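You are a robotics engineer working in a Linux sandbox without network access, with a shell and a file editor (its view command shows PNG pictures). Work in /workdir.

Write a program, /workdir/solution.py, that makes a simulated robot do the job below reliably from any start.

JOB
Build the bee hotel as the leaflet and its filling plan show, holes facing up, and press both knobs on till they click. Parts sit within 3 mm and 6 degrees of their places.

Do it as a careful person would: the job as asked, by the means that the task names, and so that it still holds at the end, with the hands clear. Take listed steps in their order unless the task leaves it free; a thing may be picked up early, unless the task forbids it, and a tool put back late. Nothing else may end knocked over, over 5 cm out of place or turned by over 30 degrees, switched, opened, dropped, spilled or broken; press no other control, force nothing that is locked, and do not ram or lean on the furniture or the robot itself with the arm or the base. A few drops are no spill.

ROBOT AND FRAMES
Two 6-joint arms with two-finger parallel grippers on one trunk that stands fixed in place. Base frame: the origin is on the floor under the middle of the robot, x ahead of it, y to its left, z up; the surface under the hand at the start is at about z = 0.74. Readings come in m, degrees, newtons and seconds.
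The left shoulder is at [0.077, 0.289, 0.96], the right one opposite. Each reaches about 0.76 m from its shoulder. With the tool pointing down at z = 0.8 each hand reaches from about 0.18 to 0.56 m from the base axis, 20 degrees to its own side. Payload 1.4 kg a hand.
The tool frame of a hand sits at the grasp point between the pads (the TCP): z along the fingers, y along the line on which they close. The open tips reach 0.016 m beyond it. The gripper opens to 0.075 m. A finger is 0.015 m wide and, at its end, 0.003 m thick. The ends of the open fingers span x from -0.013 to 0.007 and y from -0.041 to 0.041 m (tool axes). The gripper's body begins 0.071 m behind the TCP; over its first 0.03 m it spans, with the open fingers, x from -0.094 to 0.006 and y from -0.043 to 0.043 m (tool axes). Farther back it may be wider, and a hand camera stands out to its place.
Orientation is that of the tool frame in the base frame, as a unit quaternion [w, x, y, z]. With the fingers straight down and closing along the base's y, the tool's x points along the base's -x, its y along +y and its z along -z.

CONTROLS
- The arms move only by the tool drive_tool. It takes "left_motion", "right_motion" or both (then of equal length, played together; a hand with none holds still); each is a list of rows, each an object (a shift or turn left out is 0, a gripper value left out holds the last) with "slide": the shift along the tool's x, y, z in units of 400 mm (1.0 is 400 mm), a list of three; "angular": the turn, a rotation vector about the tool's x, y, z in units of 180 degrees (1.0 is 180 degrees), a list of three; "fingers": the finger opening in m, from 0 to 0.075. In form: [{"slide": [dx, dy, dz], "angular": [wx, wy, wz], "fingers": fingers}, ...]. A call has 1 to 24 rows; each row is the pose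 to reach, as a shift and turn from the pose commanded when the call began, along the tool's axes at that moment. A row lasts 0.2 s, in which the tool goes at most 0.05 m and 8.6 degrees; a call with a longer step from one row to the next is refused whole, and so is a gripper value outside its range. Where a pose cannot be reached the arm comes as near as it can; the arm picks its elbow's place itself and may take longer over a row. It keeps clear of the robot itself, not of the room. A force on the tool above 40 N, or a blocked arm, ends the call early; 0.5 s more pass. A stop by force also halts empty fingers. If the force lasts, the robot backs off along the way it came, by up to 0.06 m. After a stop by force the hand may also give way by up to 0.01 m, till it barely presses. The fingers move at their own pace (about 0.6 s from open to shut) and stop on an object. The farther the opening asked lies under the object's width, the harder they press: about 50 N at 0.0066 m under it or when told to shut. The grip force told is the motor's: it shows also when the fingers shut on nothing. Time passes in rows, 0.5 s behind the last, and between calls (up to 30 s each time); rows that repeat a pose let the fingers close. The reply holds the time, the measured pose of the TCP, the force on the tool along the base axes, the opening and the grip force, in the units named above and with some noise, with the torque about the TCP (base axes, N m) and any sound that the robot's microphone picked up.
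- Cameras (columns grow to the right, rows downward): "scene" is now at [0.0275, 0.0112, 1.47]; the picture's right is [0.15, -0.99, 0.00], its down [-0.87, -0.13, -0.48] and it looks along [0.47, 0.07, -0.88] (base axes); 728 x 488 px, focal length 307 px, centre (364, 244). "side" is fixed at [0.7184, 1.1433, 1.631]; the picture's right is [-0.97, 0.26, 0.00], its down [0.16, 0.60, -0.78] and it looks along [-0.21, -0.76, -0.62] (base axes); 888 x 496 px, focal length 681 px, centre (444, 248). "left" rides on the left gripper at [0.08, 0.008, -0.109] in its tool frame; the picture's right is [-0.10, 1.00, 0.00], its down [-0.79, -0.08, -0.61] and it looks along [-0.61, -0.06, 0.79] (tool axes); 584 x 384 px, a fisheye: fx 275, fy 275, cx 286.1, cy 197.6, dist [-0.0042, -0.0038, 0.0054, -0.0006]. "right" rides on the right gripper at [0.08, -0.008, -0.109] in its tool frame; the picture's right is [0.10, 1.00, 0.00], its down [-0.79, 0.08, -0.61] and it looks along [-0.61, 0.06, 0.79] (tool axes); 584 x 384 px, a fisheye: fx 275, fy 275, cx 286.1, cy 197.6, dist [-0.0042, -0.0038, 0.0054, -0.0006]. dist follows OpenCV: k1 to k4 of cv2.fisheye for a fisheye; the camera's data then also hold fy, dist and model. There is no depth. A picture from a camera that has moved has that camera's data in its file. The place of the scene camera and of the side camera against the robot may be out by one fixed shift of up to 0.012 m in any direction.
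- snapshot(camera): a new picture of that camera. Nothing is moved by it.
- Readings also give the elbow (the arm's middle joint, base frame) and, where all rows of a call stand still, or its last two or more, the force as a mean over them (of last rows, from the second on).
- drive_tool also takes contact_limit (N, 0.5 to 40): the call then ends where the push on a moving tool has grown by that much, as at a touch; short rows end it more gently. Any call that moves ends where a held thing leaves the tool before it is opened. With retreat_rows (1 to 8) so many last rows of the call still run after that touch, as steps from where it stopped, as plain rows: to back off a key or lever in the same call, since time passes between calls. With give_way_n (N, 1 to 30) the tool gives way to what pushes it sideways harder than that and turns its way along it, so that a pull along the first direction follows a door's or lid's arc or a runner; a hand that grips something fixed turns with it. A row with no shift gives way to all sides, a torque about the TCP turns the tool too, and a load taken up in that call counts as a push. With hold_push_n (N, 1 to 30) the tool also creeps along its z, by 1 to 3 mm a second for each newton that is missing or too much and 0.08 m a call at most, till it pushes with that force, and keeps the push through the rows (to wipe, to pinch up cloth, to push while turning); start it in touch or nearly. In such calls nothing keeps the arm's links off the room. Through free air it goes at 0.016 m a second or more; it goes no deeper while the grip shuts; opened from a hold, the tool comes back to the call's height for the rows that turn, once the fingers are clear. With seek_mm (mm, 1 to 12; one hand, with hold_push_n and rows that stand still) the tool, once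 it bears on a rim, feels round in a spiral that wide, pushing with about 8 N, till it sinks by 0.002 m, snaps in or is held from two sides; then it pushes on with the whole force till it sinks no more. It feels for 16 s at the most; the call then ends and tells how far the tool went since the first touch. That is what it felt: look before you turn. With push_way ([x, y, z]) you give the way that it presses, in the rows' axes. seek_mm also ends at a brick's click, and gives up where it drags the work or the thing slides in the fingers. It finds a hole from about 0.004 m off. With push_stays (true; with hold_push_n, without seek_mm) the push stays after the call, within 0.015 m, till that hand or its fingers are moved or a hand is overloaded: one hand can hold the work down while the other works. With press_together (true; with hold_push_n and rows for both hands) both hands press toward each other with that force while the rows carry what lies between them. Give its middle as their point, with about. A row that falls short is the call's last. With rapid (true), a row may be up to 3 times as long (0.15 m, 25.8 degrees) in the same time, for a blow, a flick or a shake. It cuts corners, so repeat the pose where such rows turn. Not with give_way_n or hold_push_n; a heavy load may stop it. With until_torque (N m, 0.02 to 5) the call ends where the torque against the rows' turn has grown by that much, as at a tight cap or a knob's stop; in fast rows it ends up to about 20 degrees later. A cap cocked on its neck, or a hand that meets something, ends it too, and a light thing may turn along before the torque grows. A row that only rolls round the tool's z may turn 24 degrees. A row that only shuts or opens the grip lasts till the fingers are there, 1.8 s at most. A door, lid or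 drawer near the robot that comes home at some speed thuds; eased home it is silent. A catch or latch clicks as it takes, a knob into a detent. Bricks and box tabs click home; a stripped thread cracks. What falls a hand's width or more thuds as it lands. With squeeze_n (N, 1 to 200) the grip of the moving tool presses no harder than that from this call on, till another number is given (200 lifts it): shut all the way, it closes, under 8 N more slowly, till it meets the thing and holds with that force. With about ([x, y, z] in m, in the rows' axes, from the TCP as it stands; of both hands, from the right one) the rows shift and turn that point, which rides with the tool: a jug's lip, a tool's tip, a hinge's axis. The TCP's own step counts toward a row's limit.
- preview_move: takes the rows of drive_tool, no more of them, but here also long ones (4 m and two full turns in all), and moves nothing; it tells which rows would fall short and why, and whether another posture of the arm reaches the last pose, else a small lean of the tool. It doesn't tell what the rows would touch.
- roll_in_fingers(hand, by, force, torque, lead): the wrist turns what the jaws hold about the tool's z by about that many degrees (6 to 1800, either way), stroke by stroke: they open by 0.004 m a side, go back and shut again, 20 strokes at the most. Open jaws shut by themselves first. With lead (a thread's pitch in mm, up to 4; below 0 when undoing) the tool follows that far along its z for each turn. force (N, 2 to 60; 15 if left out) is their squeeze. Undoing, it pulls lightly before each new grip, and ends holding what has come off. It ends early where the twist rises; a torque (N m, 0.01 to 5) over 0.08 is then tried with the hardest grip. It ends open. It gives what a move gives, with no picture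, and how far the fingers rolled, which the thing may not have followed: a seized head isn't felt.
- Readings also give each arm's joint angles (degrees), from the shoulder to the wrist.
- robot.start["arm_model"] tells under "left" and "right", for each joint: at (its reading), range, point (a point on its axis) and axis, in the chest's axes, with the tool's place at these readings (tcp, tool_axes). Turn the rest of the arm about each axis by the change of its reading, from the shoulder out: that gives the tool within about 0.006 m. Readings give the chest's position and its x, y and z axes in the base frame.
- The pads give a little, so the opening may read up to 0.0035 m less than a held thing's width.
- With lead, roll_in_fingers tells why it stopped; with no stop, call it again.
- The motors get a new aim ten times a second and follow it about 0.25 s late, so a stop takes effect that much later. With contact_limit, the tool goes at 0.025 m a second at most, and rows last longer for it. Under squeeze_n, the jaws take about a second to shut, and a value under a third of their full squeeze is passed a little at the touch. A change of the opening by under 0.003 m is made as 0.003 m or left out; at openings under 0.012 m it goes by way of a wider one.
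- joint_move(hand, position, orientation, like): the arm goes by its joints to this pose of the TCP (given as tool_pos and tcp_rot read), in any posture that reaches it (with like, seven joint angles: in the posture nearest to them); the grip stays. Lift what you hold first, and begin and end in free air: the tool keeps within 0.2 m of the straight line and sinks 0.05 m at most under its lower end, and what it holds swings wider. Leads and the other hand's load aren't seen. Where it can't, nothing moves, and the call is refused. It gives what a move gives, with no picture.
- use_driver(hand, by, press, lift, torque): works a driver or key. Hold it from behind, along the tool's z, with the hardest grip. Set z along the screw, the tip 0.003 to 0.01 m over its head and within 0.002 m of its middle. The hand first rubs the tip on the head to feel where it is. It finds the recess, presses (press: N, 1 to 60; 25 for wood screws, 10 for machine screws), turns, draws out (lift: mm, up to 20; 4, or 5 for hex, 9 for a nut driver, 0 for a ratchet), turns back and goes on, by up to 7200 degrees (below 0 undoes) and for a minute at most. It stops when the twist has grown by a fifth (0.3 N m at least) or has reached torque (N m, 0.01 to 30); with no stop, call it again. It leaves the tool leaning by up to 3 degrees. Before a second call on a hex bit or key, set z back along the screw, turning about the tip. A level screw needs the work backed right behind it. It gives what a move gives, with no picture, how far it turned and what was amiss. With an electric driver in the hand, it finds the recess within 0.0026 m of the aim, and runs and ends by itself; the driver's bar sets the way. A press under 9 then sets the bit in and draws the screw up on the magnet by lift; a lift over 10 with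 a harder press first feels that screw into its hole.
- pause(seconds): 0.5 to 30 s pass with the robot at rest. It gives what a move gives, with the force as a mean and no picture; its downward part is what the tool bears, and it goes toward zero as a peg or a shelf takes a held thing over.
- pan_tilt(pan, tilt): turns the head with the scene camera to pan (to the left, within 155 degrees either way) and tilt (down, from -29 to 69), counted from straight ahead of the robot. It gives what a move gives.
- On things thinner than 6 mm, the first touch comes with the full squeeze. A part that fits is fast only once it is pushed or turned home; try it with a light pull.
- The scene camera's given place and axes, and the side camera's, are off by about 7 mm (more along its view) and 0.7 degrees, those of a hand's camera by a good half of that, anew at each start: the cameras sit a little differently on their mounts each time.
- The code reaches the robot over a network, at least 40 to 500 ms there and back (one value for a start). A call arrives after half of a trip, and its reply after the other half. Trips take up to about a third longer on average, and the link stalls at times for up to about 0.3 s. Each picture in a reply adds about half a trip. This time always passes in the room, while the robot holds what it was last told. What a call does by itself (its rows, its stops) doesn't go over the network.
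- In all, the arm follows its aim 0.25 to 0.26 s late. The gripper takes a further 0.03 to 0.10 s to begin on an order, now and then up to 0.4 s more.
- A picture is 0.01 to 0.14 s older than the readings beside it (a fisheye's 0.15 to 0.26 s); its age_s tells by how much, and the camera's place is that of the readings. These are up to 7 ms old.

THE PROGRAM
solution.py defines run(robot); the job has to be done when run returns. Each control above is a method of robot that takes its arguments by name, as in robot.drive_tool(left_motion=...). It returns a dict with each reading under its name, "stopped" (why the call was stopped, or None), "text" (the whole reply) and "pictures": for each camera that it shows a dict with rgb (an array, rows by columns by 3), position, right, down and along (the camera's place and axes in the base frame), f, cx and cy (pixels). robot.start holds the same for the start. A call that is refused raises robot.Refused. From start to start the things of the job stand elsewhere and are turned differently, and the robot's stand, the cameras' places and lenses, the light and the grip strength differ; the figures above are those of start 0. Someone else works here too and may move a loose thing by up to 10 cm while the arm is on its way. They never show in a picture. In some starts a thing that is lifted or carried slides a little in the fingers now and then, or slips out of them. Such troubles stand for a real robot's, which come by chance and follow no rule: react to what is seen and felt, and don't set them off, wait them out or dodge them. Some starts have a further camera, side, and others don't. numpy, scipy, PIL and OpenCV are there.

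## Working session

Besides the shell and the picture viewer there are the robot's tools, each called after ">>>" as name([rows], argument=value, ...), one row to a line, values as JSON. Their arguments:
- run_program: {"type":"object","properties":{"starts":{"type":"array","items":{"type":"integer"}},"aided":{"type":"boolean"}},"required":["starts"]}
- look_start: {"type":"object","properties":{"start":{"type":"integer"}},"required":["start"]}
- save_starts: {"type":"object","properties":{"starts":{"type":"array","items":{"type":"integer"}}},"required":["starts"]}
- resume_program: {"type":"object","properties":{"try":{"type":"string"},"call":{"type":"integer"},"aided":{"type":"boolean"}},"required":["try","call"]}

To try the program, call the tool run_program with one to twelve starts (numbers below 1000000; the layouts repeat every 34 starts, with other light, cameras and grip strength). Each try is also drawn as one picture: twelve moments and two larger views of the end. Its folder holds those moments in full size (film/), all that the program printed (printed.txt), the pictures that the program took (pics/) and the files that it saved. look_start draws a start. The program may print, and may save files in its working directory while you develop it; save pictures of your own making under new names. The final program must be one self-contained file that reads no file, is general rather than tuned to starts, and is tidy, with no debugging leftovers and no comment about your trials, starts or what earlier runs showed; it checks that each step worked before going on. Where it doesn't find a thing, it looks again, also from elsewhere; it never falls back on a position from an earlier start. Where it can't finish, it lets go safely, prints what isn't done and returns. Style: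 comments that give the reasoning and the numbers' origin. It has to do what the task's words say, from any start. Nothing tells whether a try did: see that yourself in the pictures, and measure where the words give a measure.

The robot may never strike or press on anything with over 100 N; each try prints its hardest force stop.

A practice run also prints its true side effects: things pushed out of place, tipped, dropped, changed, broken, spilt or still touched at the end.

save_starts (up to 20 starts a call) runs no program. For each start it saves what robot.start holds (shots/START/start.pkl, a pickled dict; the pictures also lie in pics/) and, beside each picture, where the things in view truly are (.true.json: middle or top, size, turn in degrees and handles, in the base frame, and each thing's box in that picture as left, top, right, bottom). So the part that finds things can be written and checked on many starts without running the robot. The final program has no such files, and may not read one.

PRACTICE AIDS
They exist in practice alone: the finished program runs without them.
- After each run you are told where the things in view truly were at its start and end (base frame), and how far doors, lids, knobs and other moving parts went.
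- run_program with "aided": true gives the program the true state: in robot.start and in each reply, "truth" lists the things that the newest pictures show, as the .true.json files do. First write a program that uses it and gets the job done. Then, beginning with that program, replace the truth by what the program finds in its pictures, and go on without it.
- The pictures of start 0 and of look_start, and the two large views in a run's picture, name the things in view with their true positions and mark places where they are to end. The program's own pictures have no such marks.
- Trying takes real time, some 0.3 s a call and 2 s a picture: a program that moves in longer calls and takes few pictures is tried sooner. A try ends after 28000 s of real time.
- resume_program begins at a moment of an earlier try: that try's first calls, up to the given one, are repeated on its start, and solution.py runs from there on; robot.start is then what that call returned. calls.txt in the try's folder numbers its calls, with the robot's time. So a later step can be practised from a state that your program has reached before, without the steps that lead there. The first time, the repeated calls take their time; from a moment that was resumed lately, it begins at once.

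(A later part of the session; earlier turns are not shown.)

```bash
cd /workdir && cat src/50_things.py src/55_find.py
```

```text
# ---------------------------------------------------------------------------------------------
# The kit, measured from pictures of it.  Each thing's origin is in the middle of its underside.
# The house's x points to its roof; a board's or the guard's x runs along it.
# ---------------------------------------------------------------------------------------------

TABLE = 0.74
FLOOR, RIM, POST_TOP, KNOB_SEAT, PEG_TOP = np.array([8, 68, 105, 117.7, 128.7]) * MM      # above the table
CELL_PITCH, PEG_OUT = 58 * MM, 106 * MM


def kind_of(name):
    return name.split()[0]


def house_shape():
    solids = [box(-95, 95, -95, 95, 0, 8, "wood"), box(-95, -81, -95, 95, 0, 68, "wood"),
              box(81, 95, -95, 95, 0, 68, "wood"), prism([(95, -97), (154, 0), (95, 97)], 0, 64.3, "gable")]
    dome = np.linspace(0.1, 1.5, 8)
    peg = [(4, z) for z in np.linspace(105, 126, 6)] + list(zip(2 + 2 * np.cos(dome), 126.7 + 2 * np.sin(dome)))
    for s in (1, -1):
        # A side wall is its outer skin and the three lands between the grooves.
        solids += [box(-95, 95, s * 86.7, s * 95, 0, 68, "wood"), box(-11, 11, s * 95, s * 117, 0, 104.5, "wood")]
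        solids += [box(a, b, s * 81, s * 95, 0, 68, "wood") for a, b in ((-95, -35.8), (-22.2, 22.2), (35.8, 95))]
        solids += [prism([(153.8, s * -0.4), (86.9, s * 109.3), (94.2, s * 113.8), (163.7, s * -0.4)], 0, 79.5, "roof"),
                   cylinder(4, 104.5, 128.7, "peg", (0, s * 106))]
    slot = [(107, -2.8, 64.3), (137, -2.8, 64.3), (137, 2.8, 64.3), (107, 2.8, 64.3)]
    return Shape(solids, [line(slot[i - 1], slot[i]) for i in range(4)], [((0, s * 106), peg) for s in (1, -1)])


def board_shape(half, back, notched, stuff):
    """A divider: its unbroken back lies at the height back, its notches open at the height notched."""
    return Shape([box(-half, half, -6, 6, back, 30, stuff)]
                 + [box(a, b, -6, 6, 30, notched, stuff) for a, b in ((-half, -36.2), (-21.8, 21.8), (36.2, half))])


RACK_SLOTS = {"long 1": -64.5, "long 2": -21.5, "short 1": 21.5, "short 2": 64.5}
IN_RACK = {name: pose([0, y * MM, 6 * MM]) for name, y in RACK_SLOTS.items()}


def rack_shape():
    ends = np.r_[-85, (np.array([*RACK_SLOTS.values()])[:, None] + [-7.3, 7.3]).ravel(), 85]
    return Shape([box(-60, 60, -85, 85, 0, 6, "rack")]
                 + [box(s * 42, s * 58, a, b, 6, 23, "rack") for s in (1, -1) for a, b in ends.reshape(-1, 2)])


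def square_filling(holes):
    return Shape([box(-22, 22, -22, 22, 0.5, 85, "filling")], [ring(r, 85, at) for r, at in holes])


def round_filling(radius, marks):
    return Shape([cylinder(21, 0, 85, "filling")], marks, [((0, 0), [(radius, z) for z in np.linspace(0, 85, 20)])])


def knob_shape():
    dome = np.linspace(0, np.pi / 2, 24)
    profile = [(12.1, z) for z in np.linspace(0, 11, 5)] + list(zip(1.6 + 10.6 * np.cos(dome), 13 + 10 * np.sin(dome)))
    # The rim counts twice, since the dome is lost in the fingers' shade.
    return Shape([cylinder(10, 0, 18, "knob")], [ring(12, 0, face=-1, rim=True)] * 2, [((0, 0), profile)])


def guard_shape():
    return Shape([box(-118, 118, -11, 11, 1.5, 12.7, "guard"), box(-34, 34, -7.1, 7.1, 12.7, 28, "guard")],
                 [ring(4.5, 12.7, (s * 106, 0)) for s in (1, -1) for _ in range(3)],
                 sheer=[box(-89, 89, -89, 89, 0, 2, "mesh", sharp=False)])


def card_shape(half):
    """A sheet 297 mm high that leans back by 30 degrees on its stand."""
    face, corners = (-0.87, 0, 0.5), [(0, -half, 0), (0, half, 0), (148, half, 257), (148, -half, 257)]
    return Shape([Solid(corners + [(150, -half, 0), (150, half, 0)], "card", sharp=False)],
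                 [line(corners[i - 1], corners[i], face)[::3] for i in range(4)])


SHAPES = {
    "house": house_shape(), "rack": rack_shape(), "guard": guard_shape(), "knob": knob_shape(),
    "long": board_shape(86, 0, 60, "pale"), "short": board_shape(80, 60, 0, "dark"),
    "block": square_filling([(3.5 if i * j else 2.5, (13 * i, 13 * j)) for i in (-1, 0, 1) for j in (-1, 0, 1)]),
    "clay": square_filling([(4.5, (9.6 * i, 9.6 * j)) for i in (-1, 1) for j in (-1, 1)]),
    "log": round_filling(22.2, [ring(22.2, 0, face=-1, rim=True), ring(19.7, 85), ring(3.5, 85)]),
    "reeds": round_filling(21.6, [ring(21.1, 0, face=-1, rim=True), ring(20, 85, rim=True), ring(2.4, 85)]
                           + [ring(21.7, z, face=0) for z in (18, 23, 62, 67)]),
    "leaflet": card_shape(210), "plan": card_shape(110),
    "robot": Shape([box(-70, 156, -425, 425, 810, 865, "deck", sharp=False)],
                   sheer=[box(0, 1000, -900, 900, 700, 740, "table", sharp=False)]),
}
# The room that the arms keep free round the deck and round their own feet, by preview_move.
KEPT_CLEAR = Shape([box(-70, 161, -425, 425, 810, 865, "deck", sharp=False)]
                   + [cylinder(76, 865, 1100, "foot", (60, 300 * s)) for s in (1, -1)])

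# The hands' cameras on their mounts, as the task gives them; the true mounts are measured.
MOUNT = {hand: camera_pose({"position": [0.08, 0.008 * s, -0.11], "right": [-0.097 * s, 0.995, 0],
                            "down": [-0.787, -0.077 * s, -0.612], "along": [-0.609, -0.06 * s, 0.791]})
         for hand, s in SIDE.items()}


@functools.lru_cache(None)
def gripper_shape(opening):
    """In the tool's frame: the gripper, and the outlines that its camera sees of the fingers."""
    solids, marks = [box(-100, 8, -48, 48, -130, -57, "hand", sharp=False)], []
    for s in (1, -1):
        def finger(*points):                    # given as x, the distance out from the pad, and z
            return [(x, s * (opening / 2 / MM + out), z) for x, out, z in points]
        solids += [Solid(finger((7, 0, 16), (7, 2.3, 16), (-3, 0, 16), (-3, 2.3, 16), (7, 0, -14), (7, 7.6, -14),
                                (-29, 0, -14), (-29, 7.6, -14)), "hand", sharp=False),
                   Solid(finger((7, 0, -14), (7, 7.6, -14), (-29, 0, -14), (-29, 7.6, -14), (7, 4, -62), (7, 28, -62),
                                (-72, 4, -62), (-72, 22, -62)), "hand", sharp=False)]
        for outline in (finger((7, 2.35, 15), (7, 5.1, 0), (7, 7.6, -14), (7.1, 14.2, -30), (7.1, 20.5, -45)),
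                        finger((-4.9, 0, 12), (-18.9, 0.2, -2.5), (-46, 2.1, -32.5)),
                        finger((5.2, 0.6, 16), (5.2, 1, 16), (5.2, 1.3, 16), (5.2, 1.6, 16))):
            marks += [line(a, b, (1, 0, -1)) for a, b in zip(outline, outline[1:])]
    return Shape(solids), Shape([box(0, 1, 0, 1, -999, -998, "hand", sharp=False)], marks)


# ---------------------------------------------------------------------------------------------
# Finding things by their colours.  Light and colour cast differ, so every colour is taken
# against the table's blue, as the logarithms of red / green, green / blue and green.
# ---------------------------------------------------------------------------------------------

COLOURS = {"table": (0, 0, 0), "wood": (0.43, 0.6, 0.3), "dark": (0.55, 0.58, -0.1), "block": (0.52, 0.71, -0.05),
           "clay": (0.9, 0.45, -0.4), "reeds": (0.35, 0.98, 0), "sawn": (0.27, 0.37, 0.55), "log": (0.32, 0.34, 0),
           "green": (-0.3, 0.42, -0.1), "red": (1.17, 0.26, -0.5), "paper": (0.18, 0.22, 0.6)}
COLOUR_SCATTER = np.float32([0.09, 0.12, 0.6])              # shade changes the brightness most
WORK_AREA = (0.16, 0.78), (-0.7, 0.7)                       # the table, short of the wall behind it


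def patch(xs, ys, zs):
    return np.stack(np.meshgrid(xs, ys, zs), -1).reshape(-1, 3) * MM


def filling_pattern(top, side):
    """For a filling turned so that its x points away from the camera."""
    beside = np.vstack([patch([0], [-35, 35], [10, 45, 85]), patch([-36], [-12, 0, 12], [0]),
                        patch([36], [-12, 0, 12], [85])])
    return [(top, 0.5, np.vstack([around(8) * 15 * MM, around(4) * 7 * MM]) + UP * 85 * MM),
            (side, 0.5, patch([-13], [-12, 0, 12], [4, 18, 32, 46])), (side, -0.3, beside), ("table", 0.2, beside)]


def on_card(across, up):
    return patch([0], across, up) @ turn(1, 30 * DEG).T


def card_pattern(half):
    return [("paper", 0.5, on_card(np.linspace(8 - half, half - 8, 12), [8])),
            ("paper", 0.5, on_card([6 - half, half - 6], np.linspace(20, 280, 10))),
            ("paper", -0.4, on_card([-14 - half, half + 14], np.linspace(20, 280, 10))),
            ("paper", -0.4, patch([-14], np.linspace(-half, half, 12), [0]))]


def board_pattern(name, y=0, z=0):
    return [("wood" if kind_of(name) == "long" else "dark", 1,
             patch([-76, -60, -46, -12, 0, 12, 46, 60, 76], [y], [z + 59]))]


def rack_pattern(dividers):
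    tops = [(colour, 1 / len(dividers), points) for name in dividers
            for colour, _, points in board_pattern(name, RACK_SLOTS[name], 6)]
    return (tops or [("wood", 1, patch([-48, 48], [-78, -43, 0, 43, 78], [23]))]) + [
        ("table", 0.2, patch([-100, 100], [-64, -21, 21, 64], [65]))]


# A pattern lists (colour, weight, points): where a colour should show, or, below 0, should not.
PATTERNS = {
    "leaflet": card_pattern(210),
    "plan": [("green", 0.3, on_card([-30, 0, 30], [215]))] + [(c, 0.7 * w, at) for c, w, at in card_pattern(110)],
    "house": [("green", 0.5, np.array([(159 - 68 * abs(t), 111 * t, 79) for t in np.linspace(-0.95, 0.95, 14)]) * MM),
              ("wood", 0.5, np.vstack([patch([-88, 88, 105], [-60, -20, 20, 60], [68]),
                                       patch([-60, 0, 60], [-89, 89], [68])]))],
    "long": board_pattern("long") + [("wood", -1, patch([-100, 100], [-4, 4], [59]))],
    "short": board_pattern("short") + [("dark", -1, patch([-94, 94], [-4, 4], [59]))],
    "guard": [("green", 1, patch(np.linspace(-114, 114, 14), [0], [12])),
              ("green", -0.5, np.vstack([patch([-135, 135], [-4, 4], [12]), patch([-90, 90], [-24, 24], [12])]))],
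    "clay": filling_pattern("clay", "clay"), "reeds": filling_pattern("reeds", "reeds"),
    "log": filling_pattern("sawn", "log"), "block": filling_pattern("block", "block"),
    "knob": [("red", 1, patch([-4, 4], [-4, 4], [13])), ("red", -1, around(8) * 24 * MM + UP * 13 * MM)],
}


def table_points(step):
    return patch(*[np.arange(a / MM, b / MM, step) for a, b in WORK_AREA], [TABLE / MM])


def facing_away(points, eye):
    return pose(points, turn(2, np.arctan2(points[..., 1] - eye[1], points[..., 0] - eye[0])))


class Colours:
    """How much each pixel of a view looks like each colour.  Poses are in the base frame."""

    def __init__(self, view, camera):
        self.view, self.camera = view, camera
        table = self.pixels(table_points(15))
        light = np.log(view.image + 6)                      # the offset tames the grain in the dark
        samples = light[table][view.usable[table]]
        blueness = samples[:, 2] - samples[:, 0]
        light = light - np.median(samples[blueness > np.percentile(blueness, 90) - 0.1], 0)
        self.shades = light @ np.float32([[1, 0, 0], [-1, 1, 1], [0, -1, 0]]) / COLOUR_SCATTER
        self.claimed = np.zeros(view.usable.shape, np.uint8)
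        self.maps = {}

    def pixels(self, points):
        return self.view.index(self.view.project(put(inv(self.camera), points)))

    def likeness(self, colour, points):
        """From 0 to 1.  What cannot be seen, or belongs to a thing already found, says little."""
        if colour not in self.maps:
            off = self.shades - np.float32(COLOURS[colour]) / COLOUR_SCATTER
            self.maps[colour] = np.where(self.view.usable, np.exp(-(off * off).sum(2) / 2), 0.2)
        pixels = self.pixels(points)
        return np.minimum(self.maps[colour][pixels], 1 - 0.65 * self.claimed[pixels])

    def claim(self, shape, T):
        for solid in shape.solids:
            pixels = self.view.project(put(inv(self.camera) @ T, solid.corners))
            cv2.fillConvexPoly(self.claimed, cv2.convexHull(pixels.clip(-2e3, 2e3).round().astype(np.int32)), 1)

    def scores(self, pattern, poses):
        return sum(weight * self.likeness(colour, put(poses, points)).mean(-1) for colour, weight, points in pattern)

    def best(self, pattern, poses):
        """The likeliest of the poses, best first, and their scores.  The first colour sifts them."""
        colour, _, points = pattern[0]
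        first = self.likeness(colour, put(poses, points[::3])).mean(-1)
        poses = poses[np.argsort(-first)[:len(poses) // 12]]
        scores = self.scores(pattern, poses)
        order = np.argsort(-scores)[:1500]
        return poses[order], scores[order]
```

```bash
cd /workdir && cat src/60_map.py src/65_eyes.py src/70_arm.py
```

```text
# ---------------------------------------------------------------------------------------------
# The map: where the arms, the cameras and the things truly are.  Every picture ties a camera to
# a thing, so one Kalman filter over all of them both finds the things and calibrates the arms.
# ---------------------------------------------------------------------------------------------

# The joints' zeros are off anew at each start: most at the wrist, which gives the task's
# "2 to 6 degrees" at the fingertips.
ZERO_DOUBT = np.array([0.8, 0.8, 0.8, 1.8, 1.8, 1.8]) * DEG


class Map:
    """A tree of poses.  Its roots are the base frame (None) and the two hands."""

    def __init__(self):
        self.parent, self.local, self.slot = {}, {}, {}
        self.cov = np.zeros((0, 0))
        self.angles, self.zero = {}, {}
        for hand in SIDE:
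            self.angles[hand], self.zero[hand] = np.zeros(6), np.zeros(6)
            self.allot(hand, np.diag(ZERO_DOUBT ** 2))

    def allot(self, name, doubt):
        if name not in self.slot:
            self.slot[name] = slice(len(self.cov), len(self.cov) + 6)
            self.cov = np.pad(self.cov, (0, 6))
        slot = self.slot[name]
        self.cov[slot] = self.cov[:, slot] = 0
        self.cov[slot, slot] = doubt

    def add(self, name, parent, T, doubt):
        """Enters a pose in its parent's frame, forgetting whatever was known of it."""
        self.parent[name], self.local[name] = parent, T
        self.allot(name, doubt)

    def loosen(self, name, doubt):
        self.cov[self.slot[name], self.slot[name]] += doubt

    def arm_moved(self, hand, angles):
        """The gears' play takes a new seat whenever a joint stirs, and flex grows with the way."""
        way = abs(angles - self.angles[hand])
        self.loosen(hand, np.diag((0.08 * DEG) ** 2 * (np.minimum(way / (0.5 * DEG), 1) + way / (25 * DEG))))
        self.angles[hand] = angles

    def pose(self, name):
        if name is None:
            return np.eye(4)
        if name in SIDE:
            return forward(name, self.angles[name] + self.zero[name])
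        return self.pose(self.parent[name]) @ self.local[name]

    def sway(self, name):
        """How the errors of all entries move this one, in the base frame."""
        sway = np.zeros((6, len(self.cov)))
        while name is not None and name not in SIDE:
            sway[:, self.slot[name]] = adjoint(self.pose(name))
            name = self.parent[name]
        if name is not None:
            sway[:, self.slot[name]] = joint_motions(name, self.angles[name] + self.zero[name])
        return sway

    def between(self, origin, name):
        """A pose as seen from the origin, and how the errors move it along its own axes."""
        T = self.pose(name)
        return inv(self.pose(origin)) @ T, adjoint(inv(T)) @ (self.sway(name) - self.sway(origin))

    def expect(self, origin, name):
        T, sway = self.between(origin, name)
        return T, sway @ self.cov @ sway.T

    def expect_at(self, origin, T):
        """The same for a pose that is given in the base frame."""
        sway = adjoint(inv(T)) @ self.sway(origin)
        return inv(self.pose(origin)) @ T, sway @ self.cov @ sway.T

    def hang(self, name, parent):
        """Gives an entry a new parent, as when it is gripped or let go, without moving it."""
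        T, sway = self.between(parent, name)
        change = np.eye(len(self.cov))
        change[self.slot[name]] = sway
        self.parent[name], self.local[name], self.cov = parent, T, change @ self.cov @ change.T

    def learn(self, origin, name, T, weight, pull=np.zeros(6)):
        """Takes in a measure of a pose, as normal equations (weight, pull) about T."""
        expected, sway = self.between(origin, name)
        gain = self.cov @ sway.T @ np.linalg.inv(np.eye(6) + weight @ sway @ self.cov @ sway.T)
        step = gain @ (weight @ motion_of(inv(expected) @ T) + pull)
        self.cov = self.cov - gain @ weight @ sway @ self.cov
        self.cov = (self.cov + self.cov.T) / 2
        for entry, slot in self.slot.items():
            if entry in SIDE:
                self.zero[entry] = self.zero[entry] + step[slot]
            else:
                self.local[entry] = self.local[entry] @ motion(step[slot])


# ---------------------------------------------------------------------------------------------
# Looking: keeps the map true to what the cameras show.
# ---------------------------------------------------------------------------------------------

# Large things come first, since they hide the small ones and share their colours.
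KIT = ["leaflet", "plan", "house", "rack", *RACK_SLOTS, "guard", "clay", "reeds 1", "reeds 2", "reeds 3",
       "log 1", "log 2", "block 1", "block 2", "block 3", "knob 1", "knob 2"]
SYMMETRY = {"long": 2, "short": 2, "guard": 2, "block": 4, "clay": 4, "log": 24, "reeds": 24, "knob": 24}
GOOD_MATCH = 0.55                               # true fits reach 0.7 to 0.95, false ones about 0.3
SLOT_PLAY = spread((3, 0.8, 0.3), (1.5, 0.2, 0.5))          # of a board in the rack


def is_small(name):
    return SYMMETRY.get(kind_of(name), 1) > 2


def on_table(name, shift, yaw):
    """The doubt of a thing that stands level, in millimetres and degrees."""
    return spread((shift, shift, 0.4), (0.2, 0.2, 0.2 if SYMMETRY.get(kind_of(name)) == 24 else yaw))


def best_fit(view, shape, expected, doubt, screens):
    """A square seen askew fits badly in many ways, so a doubtful yaw is tried in three steps."""
    if doubt[5, 5] < (15 * DEG) ** 2:
        return Fit(view, shape, expected, doubt, screens)
    narrower = np.diag([1, 1, 1, 1, 1, 10 * DEG / np.sqrt(doubt[5, 5])])
    return max((Fit(view, shape, expected @ pose(R=turn(2, yaw * DEG)), narrower @ doubt @ narrower, screens)
                for yaw in (0, 30, -30)), key=lambda fit: fit.match)


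class Eyes:
    def __init__(self, robot, world):
        self.robot, self.world, self.arms = robot, world, {}
        self.known, self.seen_close = ["robot"], set()
        world.add("robot", None, np.eye(4), spread(0, 0))
        for hand in SIDE:                       # the mounts' errors are twice as large along the view
            world.add(hand + " camera", hand, MOUNT[hand], spread((4, 4, 8), 0.45))

    def picture(self, camera):
        picture = self.robot.snapshot(camera=camera)["pictures"][camera]
        view = View(picture, camera + " camera")
        if view.camera not in self.world.slot:
            self.world.add(view.camera, None, camera_pose(picture), spread((10, 10, 15), 0.9))
        note_state(self)  #dbg
        return view

    def forget(self, name):
        if name in self.known:
            self.known.remove(name)

    def held_by(self, holder):
        return tuple(name for name in self.known if self.world.parent[name] == holder)

    def shape(self, name):
        parts = IN_RACK if name == "rack" and name not in self.known else {
            part: self.world.local[part] for part in self.held_by(name)}
        own = SHAPES[kind_of(name)]
        return Group([(own, np.eye(4))] + [(SHAPES[kind_of(part)], T) for part, T in parts.items()]) if parts else own

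    def bodies(self, without=()):
        return [(SHAPES[kind_of(name)], self.world.pose(name)) for name in self.known if name not in without]

    def screens(self, view, without):
        back = inv(self.world.pose(view.camera))
        grippers = [(gripper_shape(round(arm.width, 3))[0], arm.tool) for arm in self.arms.values()]
        return [(shape, back @ T, 1.5 * MM) for shape, T in self.bodies(without) + grippers]

    def take_in(self, view, name, fit):
        """No shape is modelled perfectly: a fit is held no truer than 0.6 % of its distance."""
        ray = np.r_[inv(fit.pose)[:3, 3], 0, 0, 0]
        blur = spread(0.15, 0.2) + 0.006 ** 2 * np.outer(ray, ray)
        soften = np.linalg.inv(np.eye(6) + fit.weight @ blur)
        self.world.learn(view.camera, name, fit.pose, soften @ fit.weight, soften @ fit.pull)

    def fit(self, view, name, leeway):
        expected, doubt = self.world.expect(view.camera, name)
        return best_fit(view, self.shape(name), expected, 2 * doubt + leeway + spread(0.7, 0.4),
                        self.screens(view, (name, *self.held_by(name))))

    def measure(self, view, name, *leeways):
        """Looks for a thing where it is expected, and allowing for each of the leeways in which it
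        may have shifted.  A shift is believed only if it fits clearly better."""
        best, best_leeway = self.fit(view, name, 0), 0
        for leeway in leeways:
            if best.match < 0.85:
                fit = self.fit(view, name, leeway)
                if fit.match > best.match + 0.06:
                    best, best_leeway = fit, leeway
        note_fit(self, view, name, best, best_leeway)  #dbg
        if best.match < GOOD_MATCH:
            return False
        self.world.loosen(name, best_leeway)
        self.take_in(view, name, best)
        self.seen_close.add(name)
        return True

    def measure_fingers(self, view, hand):
        """The fingers' outlines tell how the camera truly sits on its mount."""
        expected, doubt = self.world.expect(view.camera, hand)
        fit = Fit(view, gripper_shape(round(self.arms[hand].width, 4))[1], expected, doubt + spread(0.5, 0.3))
        note_fit(self, view, hand, fit, 0)  #dbg
        if fit.match >= GOOD_MATCH:
            self.take_in(view, hand, fit)

    def measure_around(self, view):
        """Refines the things near a hand that only the scene camera has seen so far."""
        places = {name: self.world.between(view.camera, name)[0] for name in self.known[1:]}
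        for name in sorted(places, key=lambda name: np.linalg.norm(places[name][:3, 3])):
            T = places[name]
            in_view = view.usable[view.index(view.project(T[:3, 3]))] and np.linalg.norm(T[:3, 3]) < 0.42
            if in_view and name not in (*self.seen_close, "leaflet", "plan") and not self.world.parent[name]:
                self.measure(view, name)

    def pattern(self, name):
        if name == "rack":
            return rack_pattern(self.held_by(name) if name in self.known else RACK_SLOTS)
        return PATTERNS[kind_of(name)]

    def still_there(self, view, colours, name):
        T = self.world.pose(name)
        T = facing_away(T[:3, 3], colours.camera[:3, 3]) if is_small(name) else T
        nearby = pose(patch([-5, 0, 5], [-5, 0, 5], [0])) @ T
        return colours.scores(self.pattern(name), nearby).max() > 0.4 and self.fit(view, name, spread(2, 1)).match > 0.5

    def find(self, view, colours, name, doubtful):
        """Searches the whole table for a thing: by colour first, then by the edges of the best few."""
        if is_small(name):
            poses = facing_away(table_points(5), colours.camera[:3, 3])
        else:
            poses = pose(table_points(12)[:, None], turn(2, np.arange(0, 360, 10) * DEG)).reshape(-1, 4, 4)
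        poses, scores = colours.best(self.pattern(name), poses)
        without = {*doubtful, *(part for holder in doubtful for part in self.held_by(holder))}
        middles = poses[:, None, :3, 3] + 16 * MM * UP
        free = (clearance(self.bodies(without), middles) > (6 if kind_of(name) == "knob" else 14) * MM) & (scores > 0.25)
        shape = self.shape(name)
        doubt = on_table(name, 6, 25 if is_small(name) else 4)
        best, best_merit = None, 0
        while free.any() and scores[free][0] + 0.6 > best_merit + 0.1:
            T, score = poses[free][0], scores[free][0]
            expected, camera_doubt = self.world.expect_at(view.camera, T)
            fit = best_fit(view, shape, expected, doubt + np.diag(np.diag(camera_doubt) * [0, 0, 1, 1, 1, 0]),
                           self.screens(view, without))
            if fit.match > GOOD_MATCH and score + 0.6 * fit.match > best_merit:
                best, best_merit = (T, fit), score + 0.6 * fit.match
            free &= np.linalg.norm(poses[:, :3, 3] - T[:3, 3], axis=1) > 25 * MM
        if best is None:
            return False
        T, fit = best
        seen = self.world.pose(view.camera) @ fit.pose
        self.world.add(name, None, pose(T[:3, 3], turn(2, yaw_of(seen))), on_table(name, 100, 30))
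        self.take_in(view, name, fit)
        self.seen_close.discard(name)
        note_fit(self, view, name, fit, best_merit)  #dbg
        if name == "rack" and name not in self.known:
            for divider, T in IN_RACK.items():
                self.world.add(divider, name, T, SLOT_PLAY)
                self.known.append(divider)
        if name not in self.known:
            self.known.append(name)
        return True

    def find_in_rack(self, view, name):
        """A board that slips from the fingers may fall back into a slot."""
        if name not in RACK_SLOTS or "rack" not in self.known:
            return False
        taken = [self.world.local[board][1, 3] for board in self.held_by("rack")]
        for T in sorted(IN_RACK.values(), key=lambda T: abs(T - IN_RACK[name]).max()):
            self.world.add(name, "rack", T, 4 * SLOT_PLAY)
            if all(abs(T[1, 3] - y) > 20 * MM for y in taken) and self.fit(view, name, 0).match > 0.7:
                self.known.append(name)
                return True
        return False

    def survey(self, camera):
        """Looks for all that is not on the map.  The scene camera, which has the whole table in
        view while the arms are parked, also checks that the rest is still where it was."""
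        view = self.picture(camera)
        colours = Colours(view, self.world.pose(view.camera))
        doubtful = [name for name in KIT if name not in self.known or (
            camera == "scene" and not self.world.parent[name] and not self.still_there(view, colours, name))]
        for name in KIT:
            if name not in doubtful and self.world.parent[name] not in doubtful:
                colours.claim(SHAPES[kind_of(name)], self.world.pose(name))
        for name in list(doubtful):
            if (name in self.held_by("rack") or name not in self.known and self.find_in_rack(view, name)
                    or self.find(view, colours, name, doubtful)):
                doubtful.remove(name)
                colours.camera = self.world.pose(view.camera)
                for part in (name, *self.held_by(name)):
                    colours.claim(SHAPES[kind_of(part)], self.world.pose(part))
        if doubtful: note("missing", text=str(doubtful))  #dbg


# ---------------------------------------------------------------------------------------------
# Driving an arm.  Its joints are springs with friction, so each is told to go as much farther as
# friction and load will hold it back.  Moves are planned in the joints and end slowly, since a
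# joint that arrives fast coasts on by a few millimetres.
# ---------------------------------------------------------------------------------------------

STIFFNESS = np.array([80, 80, 80, 10, 10, 10])              # N m per radian, from pressing on the table
# From the lag of the readings behind the commands.  The second and third rows are for each metre
# of lever that the hand has on the joint.
FRICTION = np.array([0.25, 0.05, 0.38, 0.46, 0.42, 0.32]) * DEG
LOADED_FRICTION = np.array([0, 1.94, 0, 1.02, 0, 0]) * DEG
SAG = np.array([0, 0.52, 0, 0.88, 0, 0]) * DEG
BACKLASH = np.array([0.14, 0, 0, 0, 0, 0]) * DEG            # gravity keeps the other gears seated
ROW_SHIFT, ROW_TURN = 0.036, 6 * DEG                        # short of a row's limits, to leave room for the lead
FAST, STEADY, SLOW, CREEP = 1.0, 0.45, 0.1, 0.05            # top speeds, in such rows


class Setback(Exception):
    """A step did not work out; the robot gets clear, looks afresh and goes on from what it sees."""


def paced(length, top):
    """Fractions of a way (its length in full rows) after each row: gentle off, gentler in."""
    count = 2
    while True:
        k = np.minimum(np.arange(count), 20)
        steps = np.minimum(top, np.minimum(0.08 * 1.8 ** k, 0.02 * 1.55 ** k[::-1]))
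        if steps.sum() >= length:
            return np.cumsum(steps) / steps.sum()
        count += 1


class Arm:
    def __init__(self, robot, hand, world):
        self.robot, self.hand, self.world = robot, hand, world
        self.motors, self.seat, self.sounds = None, np.zeros(6), ""
        self.read(robot.start)
        self.aim, self.goal = self.motors, self.angles      # what the robot was told; where that should lead
        self.lean = np.zeros(6)                             # the way each joint last slid, from -1 to 1
        self.in_step = False                                # whether the aim is known exactly
        self.weight, self.push = 0.0, 0.0                   # newtons borne, and pressed down with
        self.opening = min(self.width, 0.075)

    def read(self, reply):
        w, x, y, z = reply[self.hand + "_tcp_rot"]
        motors = inverse(self.hand, pose(reply[self.hand + "_tool_pos"], Rotation.from_quat([x, y, z, w]).as_matrix()))
        if self.motors is not None:
            self.seat = np.clip(self.seat + motors - self.motors, -BACKLASH, BACKLASH)
        self.motors, self.angles, self.reply = motors, motors - self.seat, reply
        self.width = reply[self.hand + "_width"]
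        self.sounds += str(reply.get("heard") or "")
        self.world.arm_moved(self.hand, self.angles)

    @property
    def tool(self):
        return self.world.pose(self.hand)

    def angles_for(self, T):
        """The readings at which the tool truly is at T, or as near as the joints' ranges allow."""
        return np.clip(inverse(self.hand, T, 11 * DEG) - self.world.zero[self.hand], Q_LOW - DEG, Q_HIGH + DEG)

    def lead(self, q, push):
        """How far ahead the joints are aimed: against friction, and to bear the load or to press."""
        lever = levers(self.hand, q, forward(self.hand, q)[:3, 3])[2]
        friction = FRICTION + BACKLASH + LOADED_FRICTION * abs(lever)
        return friction * self.lean + (SAG + (self.weight - push) / STIFFNESS) * lever

    def follow(self, way, top=FAST, opening=None, touching=False):
        """Goes through the angles in way: from the reading, or, when touching, from the last goal."""
        way = np.vstack([self.goal if touching else self.angles, way])
        tools = forward(self.hand, way)
        turns = Rotation.from_matrix(tools[1:, :3, :3] @ np.swapaxes(tools[:-1, :3, :3], 1, 2)).magnitude()
        turns = np.maximum(turns, abs(np.diff(way, axis=0)).max(1))
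        shifts = np.linalg.norm(np.diff(tools[:, :3, 3], axis=0), axis=1)
        lengths = np.r_[0, np.cumsum(np.maximum(shifts / ROW_SHIFT, turns / ROW_TURN) + 1e-6)]
        marks = paced(lengths[-1], top) * lengths[-1]
        aims, last = [], way[0]
        for q in np.transpose([np.interp(marks, lengths, joint) for joint in way.T]):
            self.lean = np.clip(self.lean + (q - last) / (0.05 * DEG), -1, 1)
            aims.append(q + self.lead(q, self.push))
            last = q
        self.goal = last
        self.send(aims, opening)

    def press(self, push):
        """Changes the downward push by two newtons a row, and holds it for a moment."""
        pushes = np.linspace(self.push, push, 2 + int(abs(push - self.push) / 2))[1:]
        self.push = push
        self.send([self.goal + self.lead(self.goal, push) for push in (*pushes, push, push)])

    def send(self, aims, opening=None):
        self.opening = self.opening if opening is None else opening
        for first in range(0, len(aims), 24):
            some = aims[first:first + 24]
            steps = [motion_of(T) for T in inv(forward(self.hand, self.aim)) @ forward(self.hand, np.array(some))]
            rows = [{"slide": (step[:3] / 0.4).tolist(), "angular": (step[3:] / np.pi).tolist(),
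                     "fingers": float(self.opening)} for step in steps]
            try:
                self.read(self.robot.drive_tool(**{self.hand + "_motion": rows}))
                trouble = self.reply["stopped"] or ("out of reach" if "out of reach" in self.reply["text"] else "")
            except self.robot.Refused as refusal:
                trouble = str(refusal)
            self.aim = some[-1]
            if trouble:
                note("SHORT", text=trouble[:90] + str(self.reply.get(self.hand + " hand fell short", "")), _text=self.reply["text"])  #dbg
                self.aim, self.goal, self.lean, self.push = self.motors, self.angles, np.zeros(6), 0.0
                if not self.reply["stopped"]:               # a stop makes the reading the command by itself
                    self.synchronise()
                raise Setback(f"the {self.hand} arm's move was cut short ({trouble.split(';')[0]})")

    def grip(self, opening):
        self.send([self.aim] * 3, opening)

    def synchronise(self):
        """Rows count from the last command, which only a move by the joints sets outright."""
        T = forward(self.hand, self.aim)
        x, y, z, w = Rotation.from_matrix(T[:3, :3]).as_quat().tolist()
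        try:
            self.read(self.robot.joint_move(hand=self.hand, position=T[:3, 3].tolist(), orientation=[w, x, y, z],
                                            like=self.reply[self.hand + "_joint angles"]))
            self.in_step = True
        except self.robot.Refused:
            self.in_step = False
```

```bash
cd /workdir && cat src/80_plan.py src/82_hand.py
```

```text
# ---------------------------------------------------------------------------------------------
# Planning grips.  A grip is the tool's pose in the part's frame.  Its pitch and hand must serve
# both where the part is taken and where it goes; its yaw may differ by the part's symmetry.
# ---------------------------------------------------------------------------------------------

SAFE_HEIGHT = TABLE + 150 * MM                  # clears the knobs on their pegs by a centimetre
PITCHES = np.array([-15, -5, 5, 15, 24, 32, 40, 48, 57]) * DEG
PAD = np.array([-1, 0, 7]) * MM                 # the middle of the pads' ends
TIPS = np.array([[-3, 0, 16], [7, 0, 16]]) * MM

# For each kind: its width, the fingertips' height on it, and its weight in newtons.  The heights
# keep the tips 3 to 5 mm over what lies below them: the house's rim, the guard's bar, the table.
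GRIPPING = {"long": (12 * MM, 38 * MM, 0.7), "short": (12 * MM, 38 * MM, 0.7), "guard": (14.2 * MM, 16 * MM, 0.7),
            "block": (44 * MM, 65 * MM, 1.0), "clay": (44 * MM, 65 * MM, 2.0), "log": (44 * MM, 65 * MM, 0.8),
            "reeds": (43 * MM, 65 * MM, 0.4), "knob": (24 * MM, 3 * MM, 0.1)}
LEAVE_GAP = 2.5 * MM                            # between a pad and the part that it lets go


def symmetries(name):
    count = SYMMETRY[kind_of(name)]
    return pose(R=turn(2, np.arange(count) * 2 * np.pi / count))


def grips_for(name):
    """By pitch and by yaw."""
    R = tool_turned(0, PITCHES)
    height = GRIPPING[kind_of(name)][1] - (R @ TIPS.T)[:, 2].min(-1)
    return symmetries(name) @ pose(np.c_[-(R @ PAD)[:, :2], height], R)[:, None]


def approaches_for(name):
    """Ways to meet a part: (shift of the grip, gap at each pad, the most margin that it can have).

    Where room is short the fingers open less.  A board that stands close to the robot's deck is
    also met 8 mm higher and leaning by 6 degrees, which its slot in the rack allows.
    """
    ways = [(np.eye(4), 9 * MM, 14), (np.eye(4), 4.5 * MM, 4.5)]
    if kind_of(name) in ("long", "short"):
        ways += [(pose(UP * 60 * MM, turn(0, s * 6 * DEG)) @ pose(-UP * 52 * MM), 4.5 * MM, 4) for s in (1, -1)]
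    return ways


def hand_balls(opening):
    """The hand as balls in the tool's frame: the camera, the body and the fingers' edges.  The
    tips are left out, since the grip's height already keeps them off what lies below."""
    balls = [(80, 0, -110, 27), (52, 0, -125, 20), (22, 0, -135, 22)]
    balls += [(x, y, z, 18) for x in (-78, -45, -12) for y in (-27, 0, 27) for z in (-89, -125)]
    for z, back, out in ((3, -14, 4.6), (-5, -21, 6), (-14, -29, 7.6), (-30, -44, 14), (-46, -58, 21), (-62, -72, 28)):
        balls += [(x, s * (opening / 2 / MM + out), z, 0) for x in np.linspace(back, 7, 3) for s in (1, -1)]
    balls = np.array(balls) * MM
    return balls[:, :3], balls[:, 3]


def part_points(name):
    """Points round the underside of a part, which is what may strike as it is carried."""
    corners = SHAPES[kind_of(name)].corners
    rim = corners[ConvexHull(corners[:, :2]).vertices] * [1, 1, 0]
    return np.vstack([rim, (rim + np.roll(rim, 1, 0)) / 2])


def hand_clearance(bodies, tools, opening):
    points, radii = hand_balls(opening)
    return clearance(bodies, put(tools, points), radii)


def backed_off(tools, distance):
    return pose(-tools[..., :3, 2] * np.asarray(distance)[..., None]) @ tools


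def way_out(tools, count=10):
    """Back along the fingers, in even steps, till their tips are at the safe height."""
    distance = np.maximum(SAFE_HEIGHT + 17 * MM - tools[..., 2, 3], 0.04) / -tools[..., 2, 2]
    return backed_off(tools[..., None, :, :], distance[..., None] * np.linspace(0, 1, count))


def way_up(tools, bottom, count=10):
    """Straight up, till the underside of the held part is at the safe height."""
    return pose(np.linspace(0, SAFE_HEIGHT - bottom, count)[:, None] * UP) @ tools[..., None, :, :]


def merit(margins):
    """The worth of each pitch at its best yaw.  More than 14 mm or degrees of margin is no better,
    and a pitch near 15 degrees suits the fingers."""
    return np.minimum(margins, 14).max(-1) - 0.03 * abs(PITCHES / DEG - 15)


def joint_merit(takes, leaves):
    """A grip is as good as its worse end; the better end settles ties."""
    return np.minimum(takes, leaves) + 0.1 * (takes + leaves)


def route(hand, start, end, bodies, load):
    """A way in the joints between two high poses that does not sag, drawn in if it must be."""
    best, best_room = None, -np.inf
    for drawn in (0, 0.08, 0.16):
        way = np.linspace(start, end, 30)
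        tools = forward(hand, way)
        arc = np.sin(np.linspace(0, np.pi, 30))
        tools[:, 2, 3] = np.maximum(tools[:, 2, 3], np.linspace(*tools[[0, -1], 2, 3], 30)) + arc * drawn / 4
        tools[:, :2, 3] -= (arc * drawn)[:, None] * unit(tools[:, :2, 3] - arm_base(hand)[:2])
        way[1:-1] = nearest_angles(hand, tools[1:-1])
        tools = forward(hand, way[3:-3])
        room = min(hand_clearance(bodies, tools, 0.06).min(), clearance(bodies, put(tools, load)).min())
        if room > best_room:
            best, best_room = way, room
        if room > 7 * MM:
            break
    return best


# ---------------------------------------------------------------------------------------------
# A hand: an arm with its camera and the map.  Only one hand is over the table at a time.
# ---------------------------------------------------------------------------------------------

PARK = np.array([100, -10, 5, -10, 0, 0]) * DEG             # swung out to the side, off the table


def sliding(grip, shift, angle):
    """The doubt of a part that may slide and swivel between the pads."""
    return adjoint(grip) @ spread((shift, 0.4, shift), (0.4, angle, 0.4)) @ adjoint(grip).T


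class Hand(Arm):
    def __init__(self, robot, hand, eyes):
        super().__init__(robot, hand, eyes.world)
        self.eyes, eyes.arms[hand] = eyes, self

    @property
    def part(self):
        return next(iter(self.eyes.held_by(self.hand)), None)

    # -- Moves in free air

    def travel(self, angles, opening=None):
        load = put(self.world.local[self.part], part_points(self.part)) if self.part else TIPS
        zero = self.world.zero[self.hand]
        way = route(self.hand, self.angles + zero, angles + zero, self.eyes.bodies([self.part]), load)
        self.follow(way[1:] - zero, opening=opening)

    def glide(self, tool, top=FAST):
        """Straight to a tool pose nearby."""
        self.follow(self.angles_for(np.array([blend(self.tool, tool, t) for t in np.linspace(0, 1, 9)[1:]])), top)

    def rise(self):
        way = way_up(self.tool, self.world.pose(self.part)[2, 3]) if self.part else way_out(self.tool)
        self.follow(self.angles_for(way[1:]), STEADY)

    def park(self):
        parked = PARK * [SIDE[self.hand], 1, 1, 1, 1, 1]
        if abs(self.angles - parked).max() > 5 * DEG:
            self.travel(parked)
        if not self.in_step:
            self.synchronise()

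    def face(self, point):
        """Holds the camera high, toward a point on the table."""
        way = (point - arm_base(self.hand)) * [1, 1, 0]
        at = arm_base(self.hand) + unit(way) * np.clip(np.linalg.norm(way) - 0.08, 0.3, 0.45)
        self.travel(self.angles_for(pose(at, tool_turned(np.arctan2(way[1], way[0]), 20 * DEG))), 0.075)

    def calibrate(self):
        """One look at its own fingers and at the house takes out most of an arm's errors."""
        self.face(self.world.pose("house")[:3, 3])
        view = self.eyes.picture(self.hand)
        self.eyes.measure_fingers(view, self.hand)
        if not self.eyes.measure(view, "house"):
            raise Setback(f"the {self.hand} hand does not see the house")
        self.eyes.measure_around(view)

    # -- Rating grips

    def joint_room(self, tools):
        return slack(inverse(self.hand, tools) - self.world.zero[self.hand]) / DEG

    def free_room(self, tools, opening, bodies):
        """In millimetres.  The robot keeps clear of itself by its readings, errors and all."""
        as_read = forward(self.hand, self.angles_for(tools))
        return np.minimum(hand_clearance(bodies, tools, opening),
                          hand_clearance([(KEPT_CLEAR, np.eye(4))], as_read, opening)) / MM

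    def rate(self, name, place, grips, gap, straight):
        """The worst margin, in millimetres of room or degrees of joint range, that each grip has at a
        place: on the empty hand's way, and on the loaded one's, which must begin with a straight rise."""
        tools, bodies = place @ grips, self.eyes.bodies([name])
        margins = np.minimum(self.joint_room(tools), self.joint_room(shifted(tools, UP * straight)))
        some = margins > 0
        if some.any():
            width = GRIPPING[kind_of(name)][0]
            empty = forward(self.hand, nearest_angles(self.hand, way_out(tools[some])))
            loaded = forward(self.hand, nearest_angles(self.hand, way_up(tools[some], place[2, 3])))
            room = np.minimum(self.free_room(empty, width + 2 * gap, bodies), self.free_room(loaded, width, bodies))
            parts = loaded @ inv(grips[some])[:, None]
            risen = parts[..., 2, 3] > place[2, 3] + straight + 10 * MM
            room = np.where(risen, np.minimum(room, clearance(bodies, put(parts, part_points(name))) / MM + 4), room)
            margins[some] = np.minimum(margins[some], room.min(-1))
        return margins

    def taking(self, name, place, grips):
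        """Margins by approach and by grip.  The tighter approaches are rated only if needed."""
        margins = []
        for shift, gap, most in approaches_for(name):
            if not margins or 0 < self.joint_room(place @ grips).max() and np.max(margins) < most:
                margins.append(np.minimum(self.rate(name, place @ shift, grips, gap, 25 * MM), most))
        return np.array(margins)

    # -- Taking and letting go

    def sight(self, part):
        view = self.eyes.picture(self.hand)
        if self.world.parent[part] == "rack":
            self.eyes.measure(view, "rack", on_table("rack", 8, 4))
        if not self.eyes.measure(view, part, on_table(part, 10, 20 if is_small(part) else 5)):
            self.eyes.forget(part)
            raise Setback(f"{part} is not where it was")
        self.eyes.measure_around(view)

    def take(self, part, pitch):
        width, _, weight = GRIPPING[kind_of(part)]
        margins = self.taking(part, self.world.pose(part), grips_for(part)[pitch])
        approach, yaw = np.unravel_index(margins.argmax(), margins.shape)
        (shift, gap, _), grip = approaches_for(part)[approach], grips_for(part)[pitch, yaw]
        if approach: note("approach", n=approach, margin=margins.max())  #dbg

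        def target():
            return self.world.pose(part) @ shift @ grip

        self.travel(self.angles_for(way_out(target())[-1]), width + 2 * gap)
        self.sight(part)
        self.glide(backed_off(target(), 36 * MM))
        self.sight(part)
        self.glide(target(), SLOW)
        self.grip(0)
        note("grip", part=part, width=self.width / MM, off=off(inv(target()) @ self.tool))  #dbg
        if abs(self.width - width) > 5 * MM:
            self.eyes.forget(part)
            self.grip(min(max(self.width, width) + 2 * gap, 0.075))
            raise Setback(f"the fingers missed {part}")
        # The pads have centred the part and squared it up; along them it stays as it was met.
        missed = motion_of(self.world.between(self.hand, part)[0] @ grip) * [1, 0, 1, 0, 1, 0]
        self.world.add(part, self.hand, motion(missed) @ inv(grip), sliding(grip, 2, 2))
        self.weight = weight
        self.rise()

    def check_grip(self):
        """Strikes a part from the map if the fingers have shut where it was."""
        if self.part and self.width < GRIPPING[kind_of(self.part)][0] - 5 * MM:
            self.eyes.forget(self.part)
            self.weight = 0.0
        return self.part is not None

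    def let_go(self, holder, T, doubt):
        self.world.add(self.part, holder, T, doubt)
        self.weight = 0.0
        self.grip(self.width + 2 * LEAVE_GAP + 1.5 * MM)    # the pads spring back by that much
        self.rise()
```

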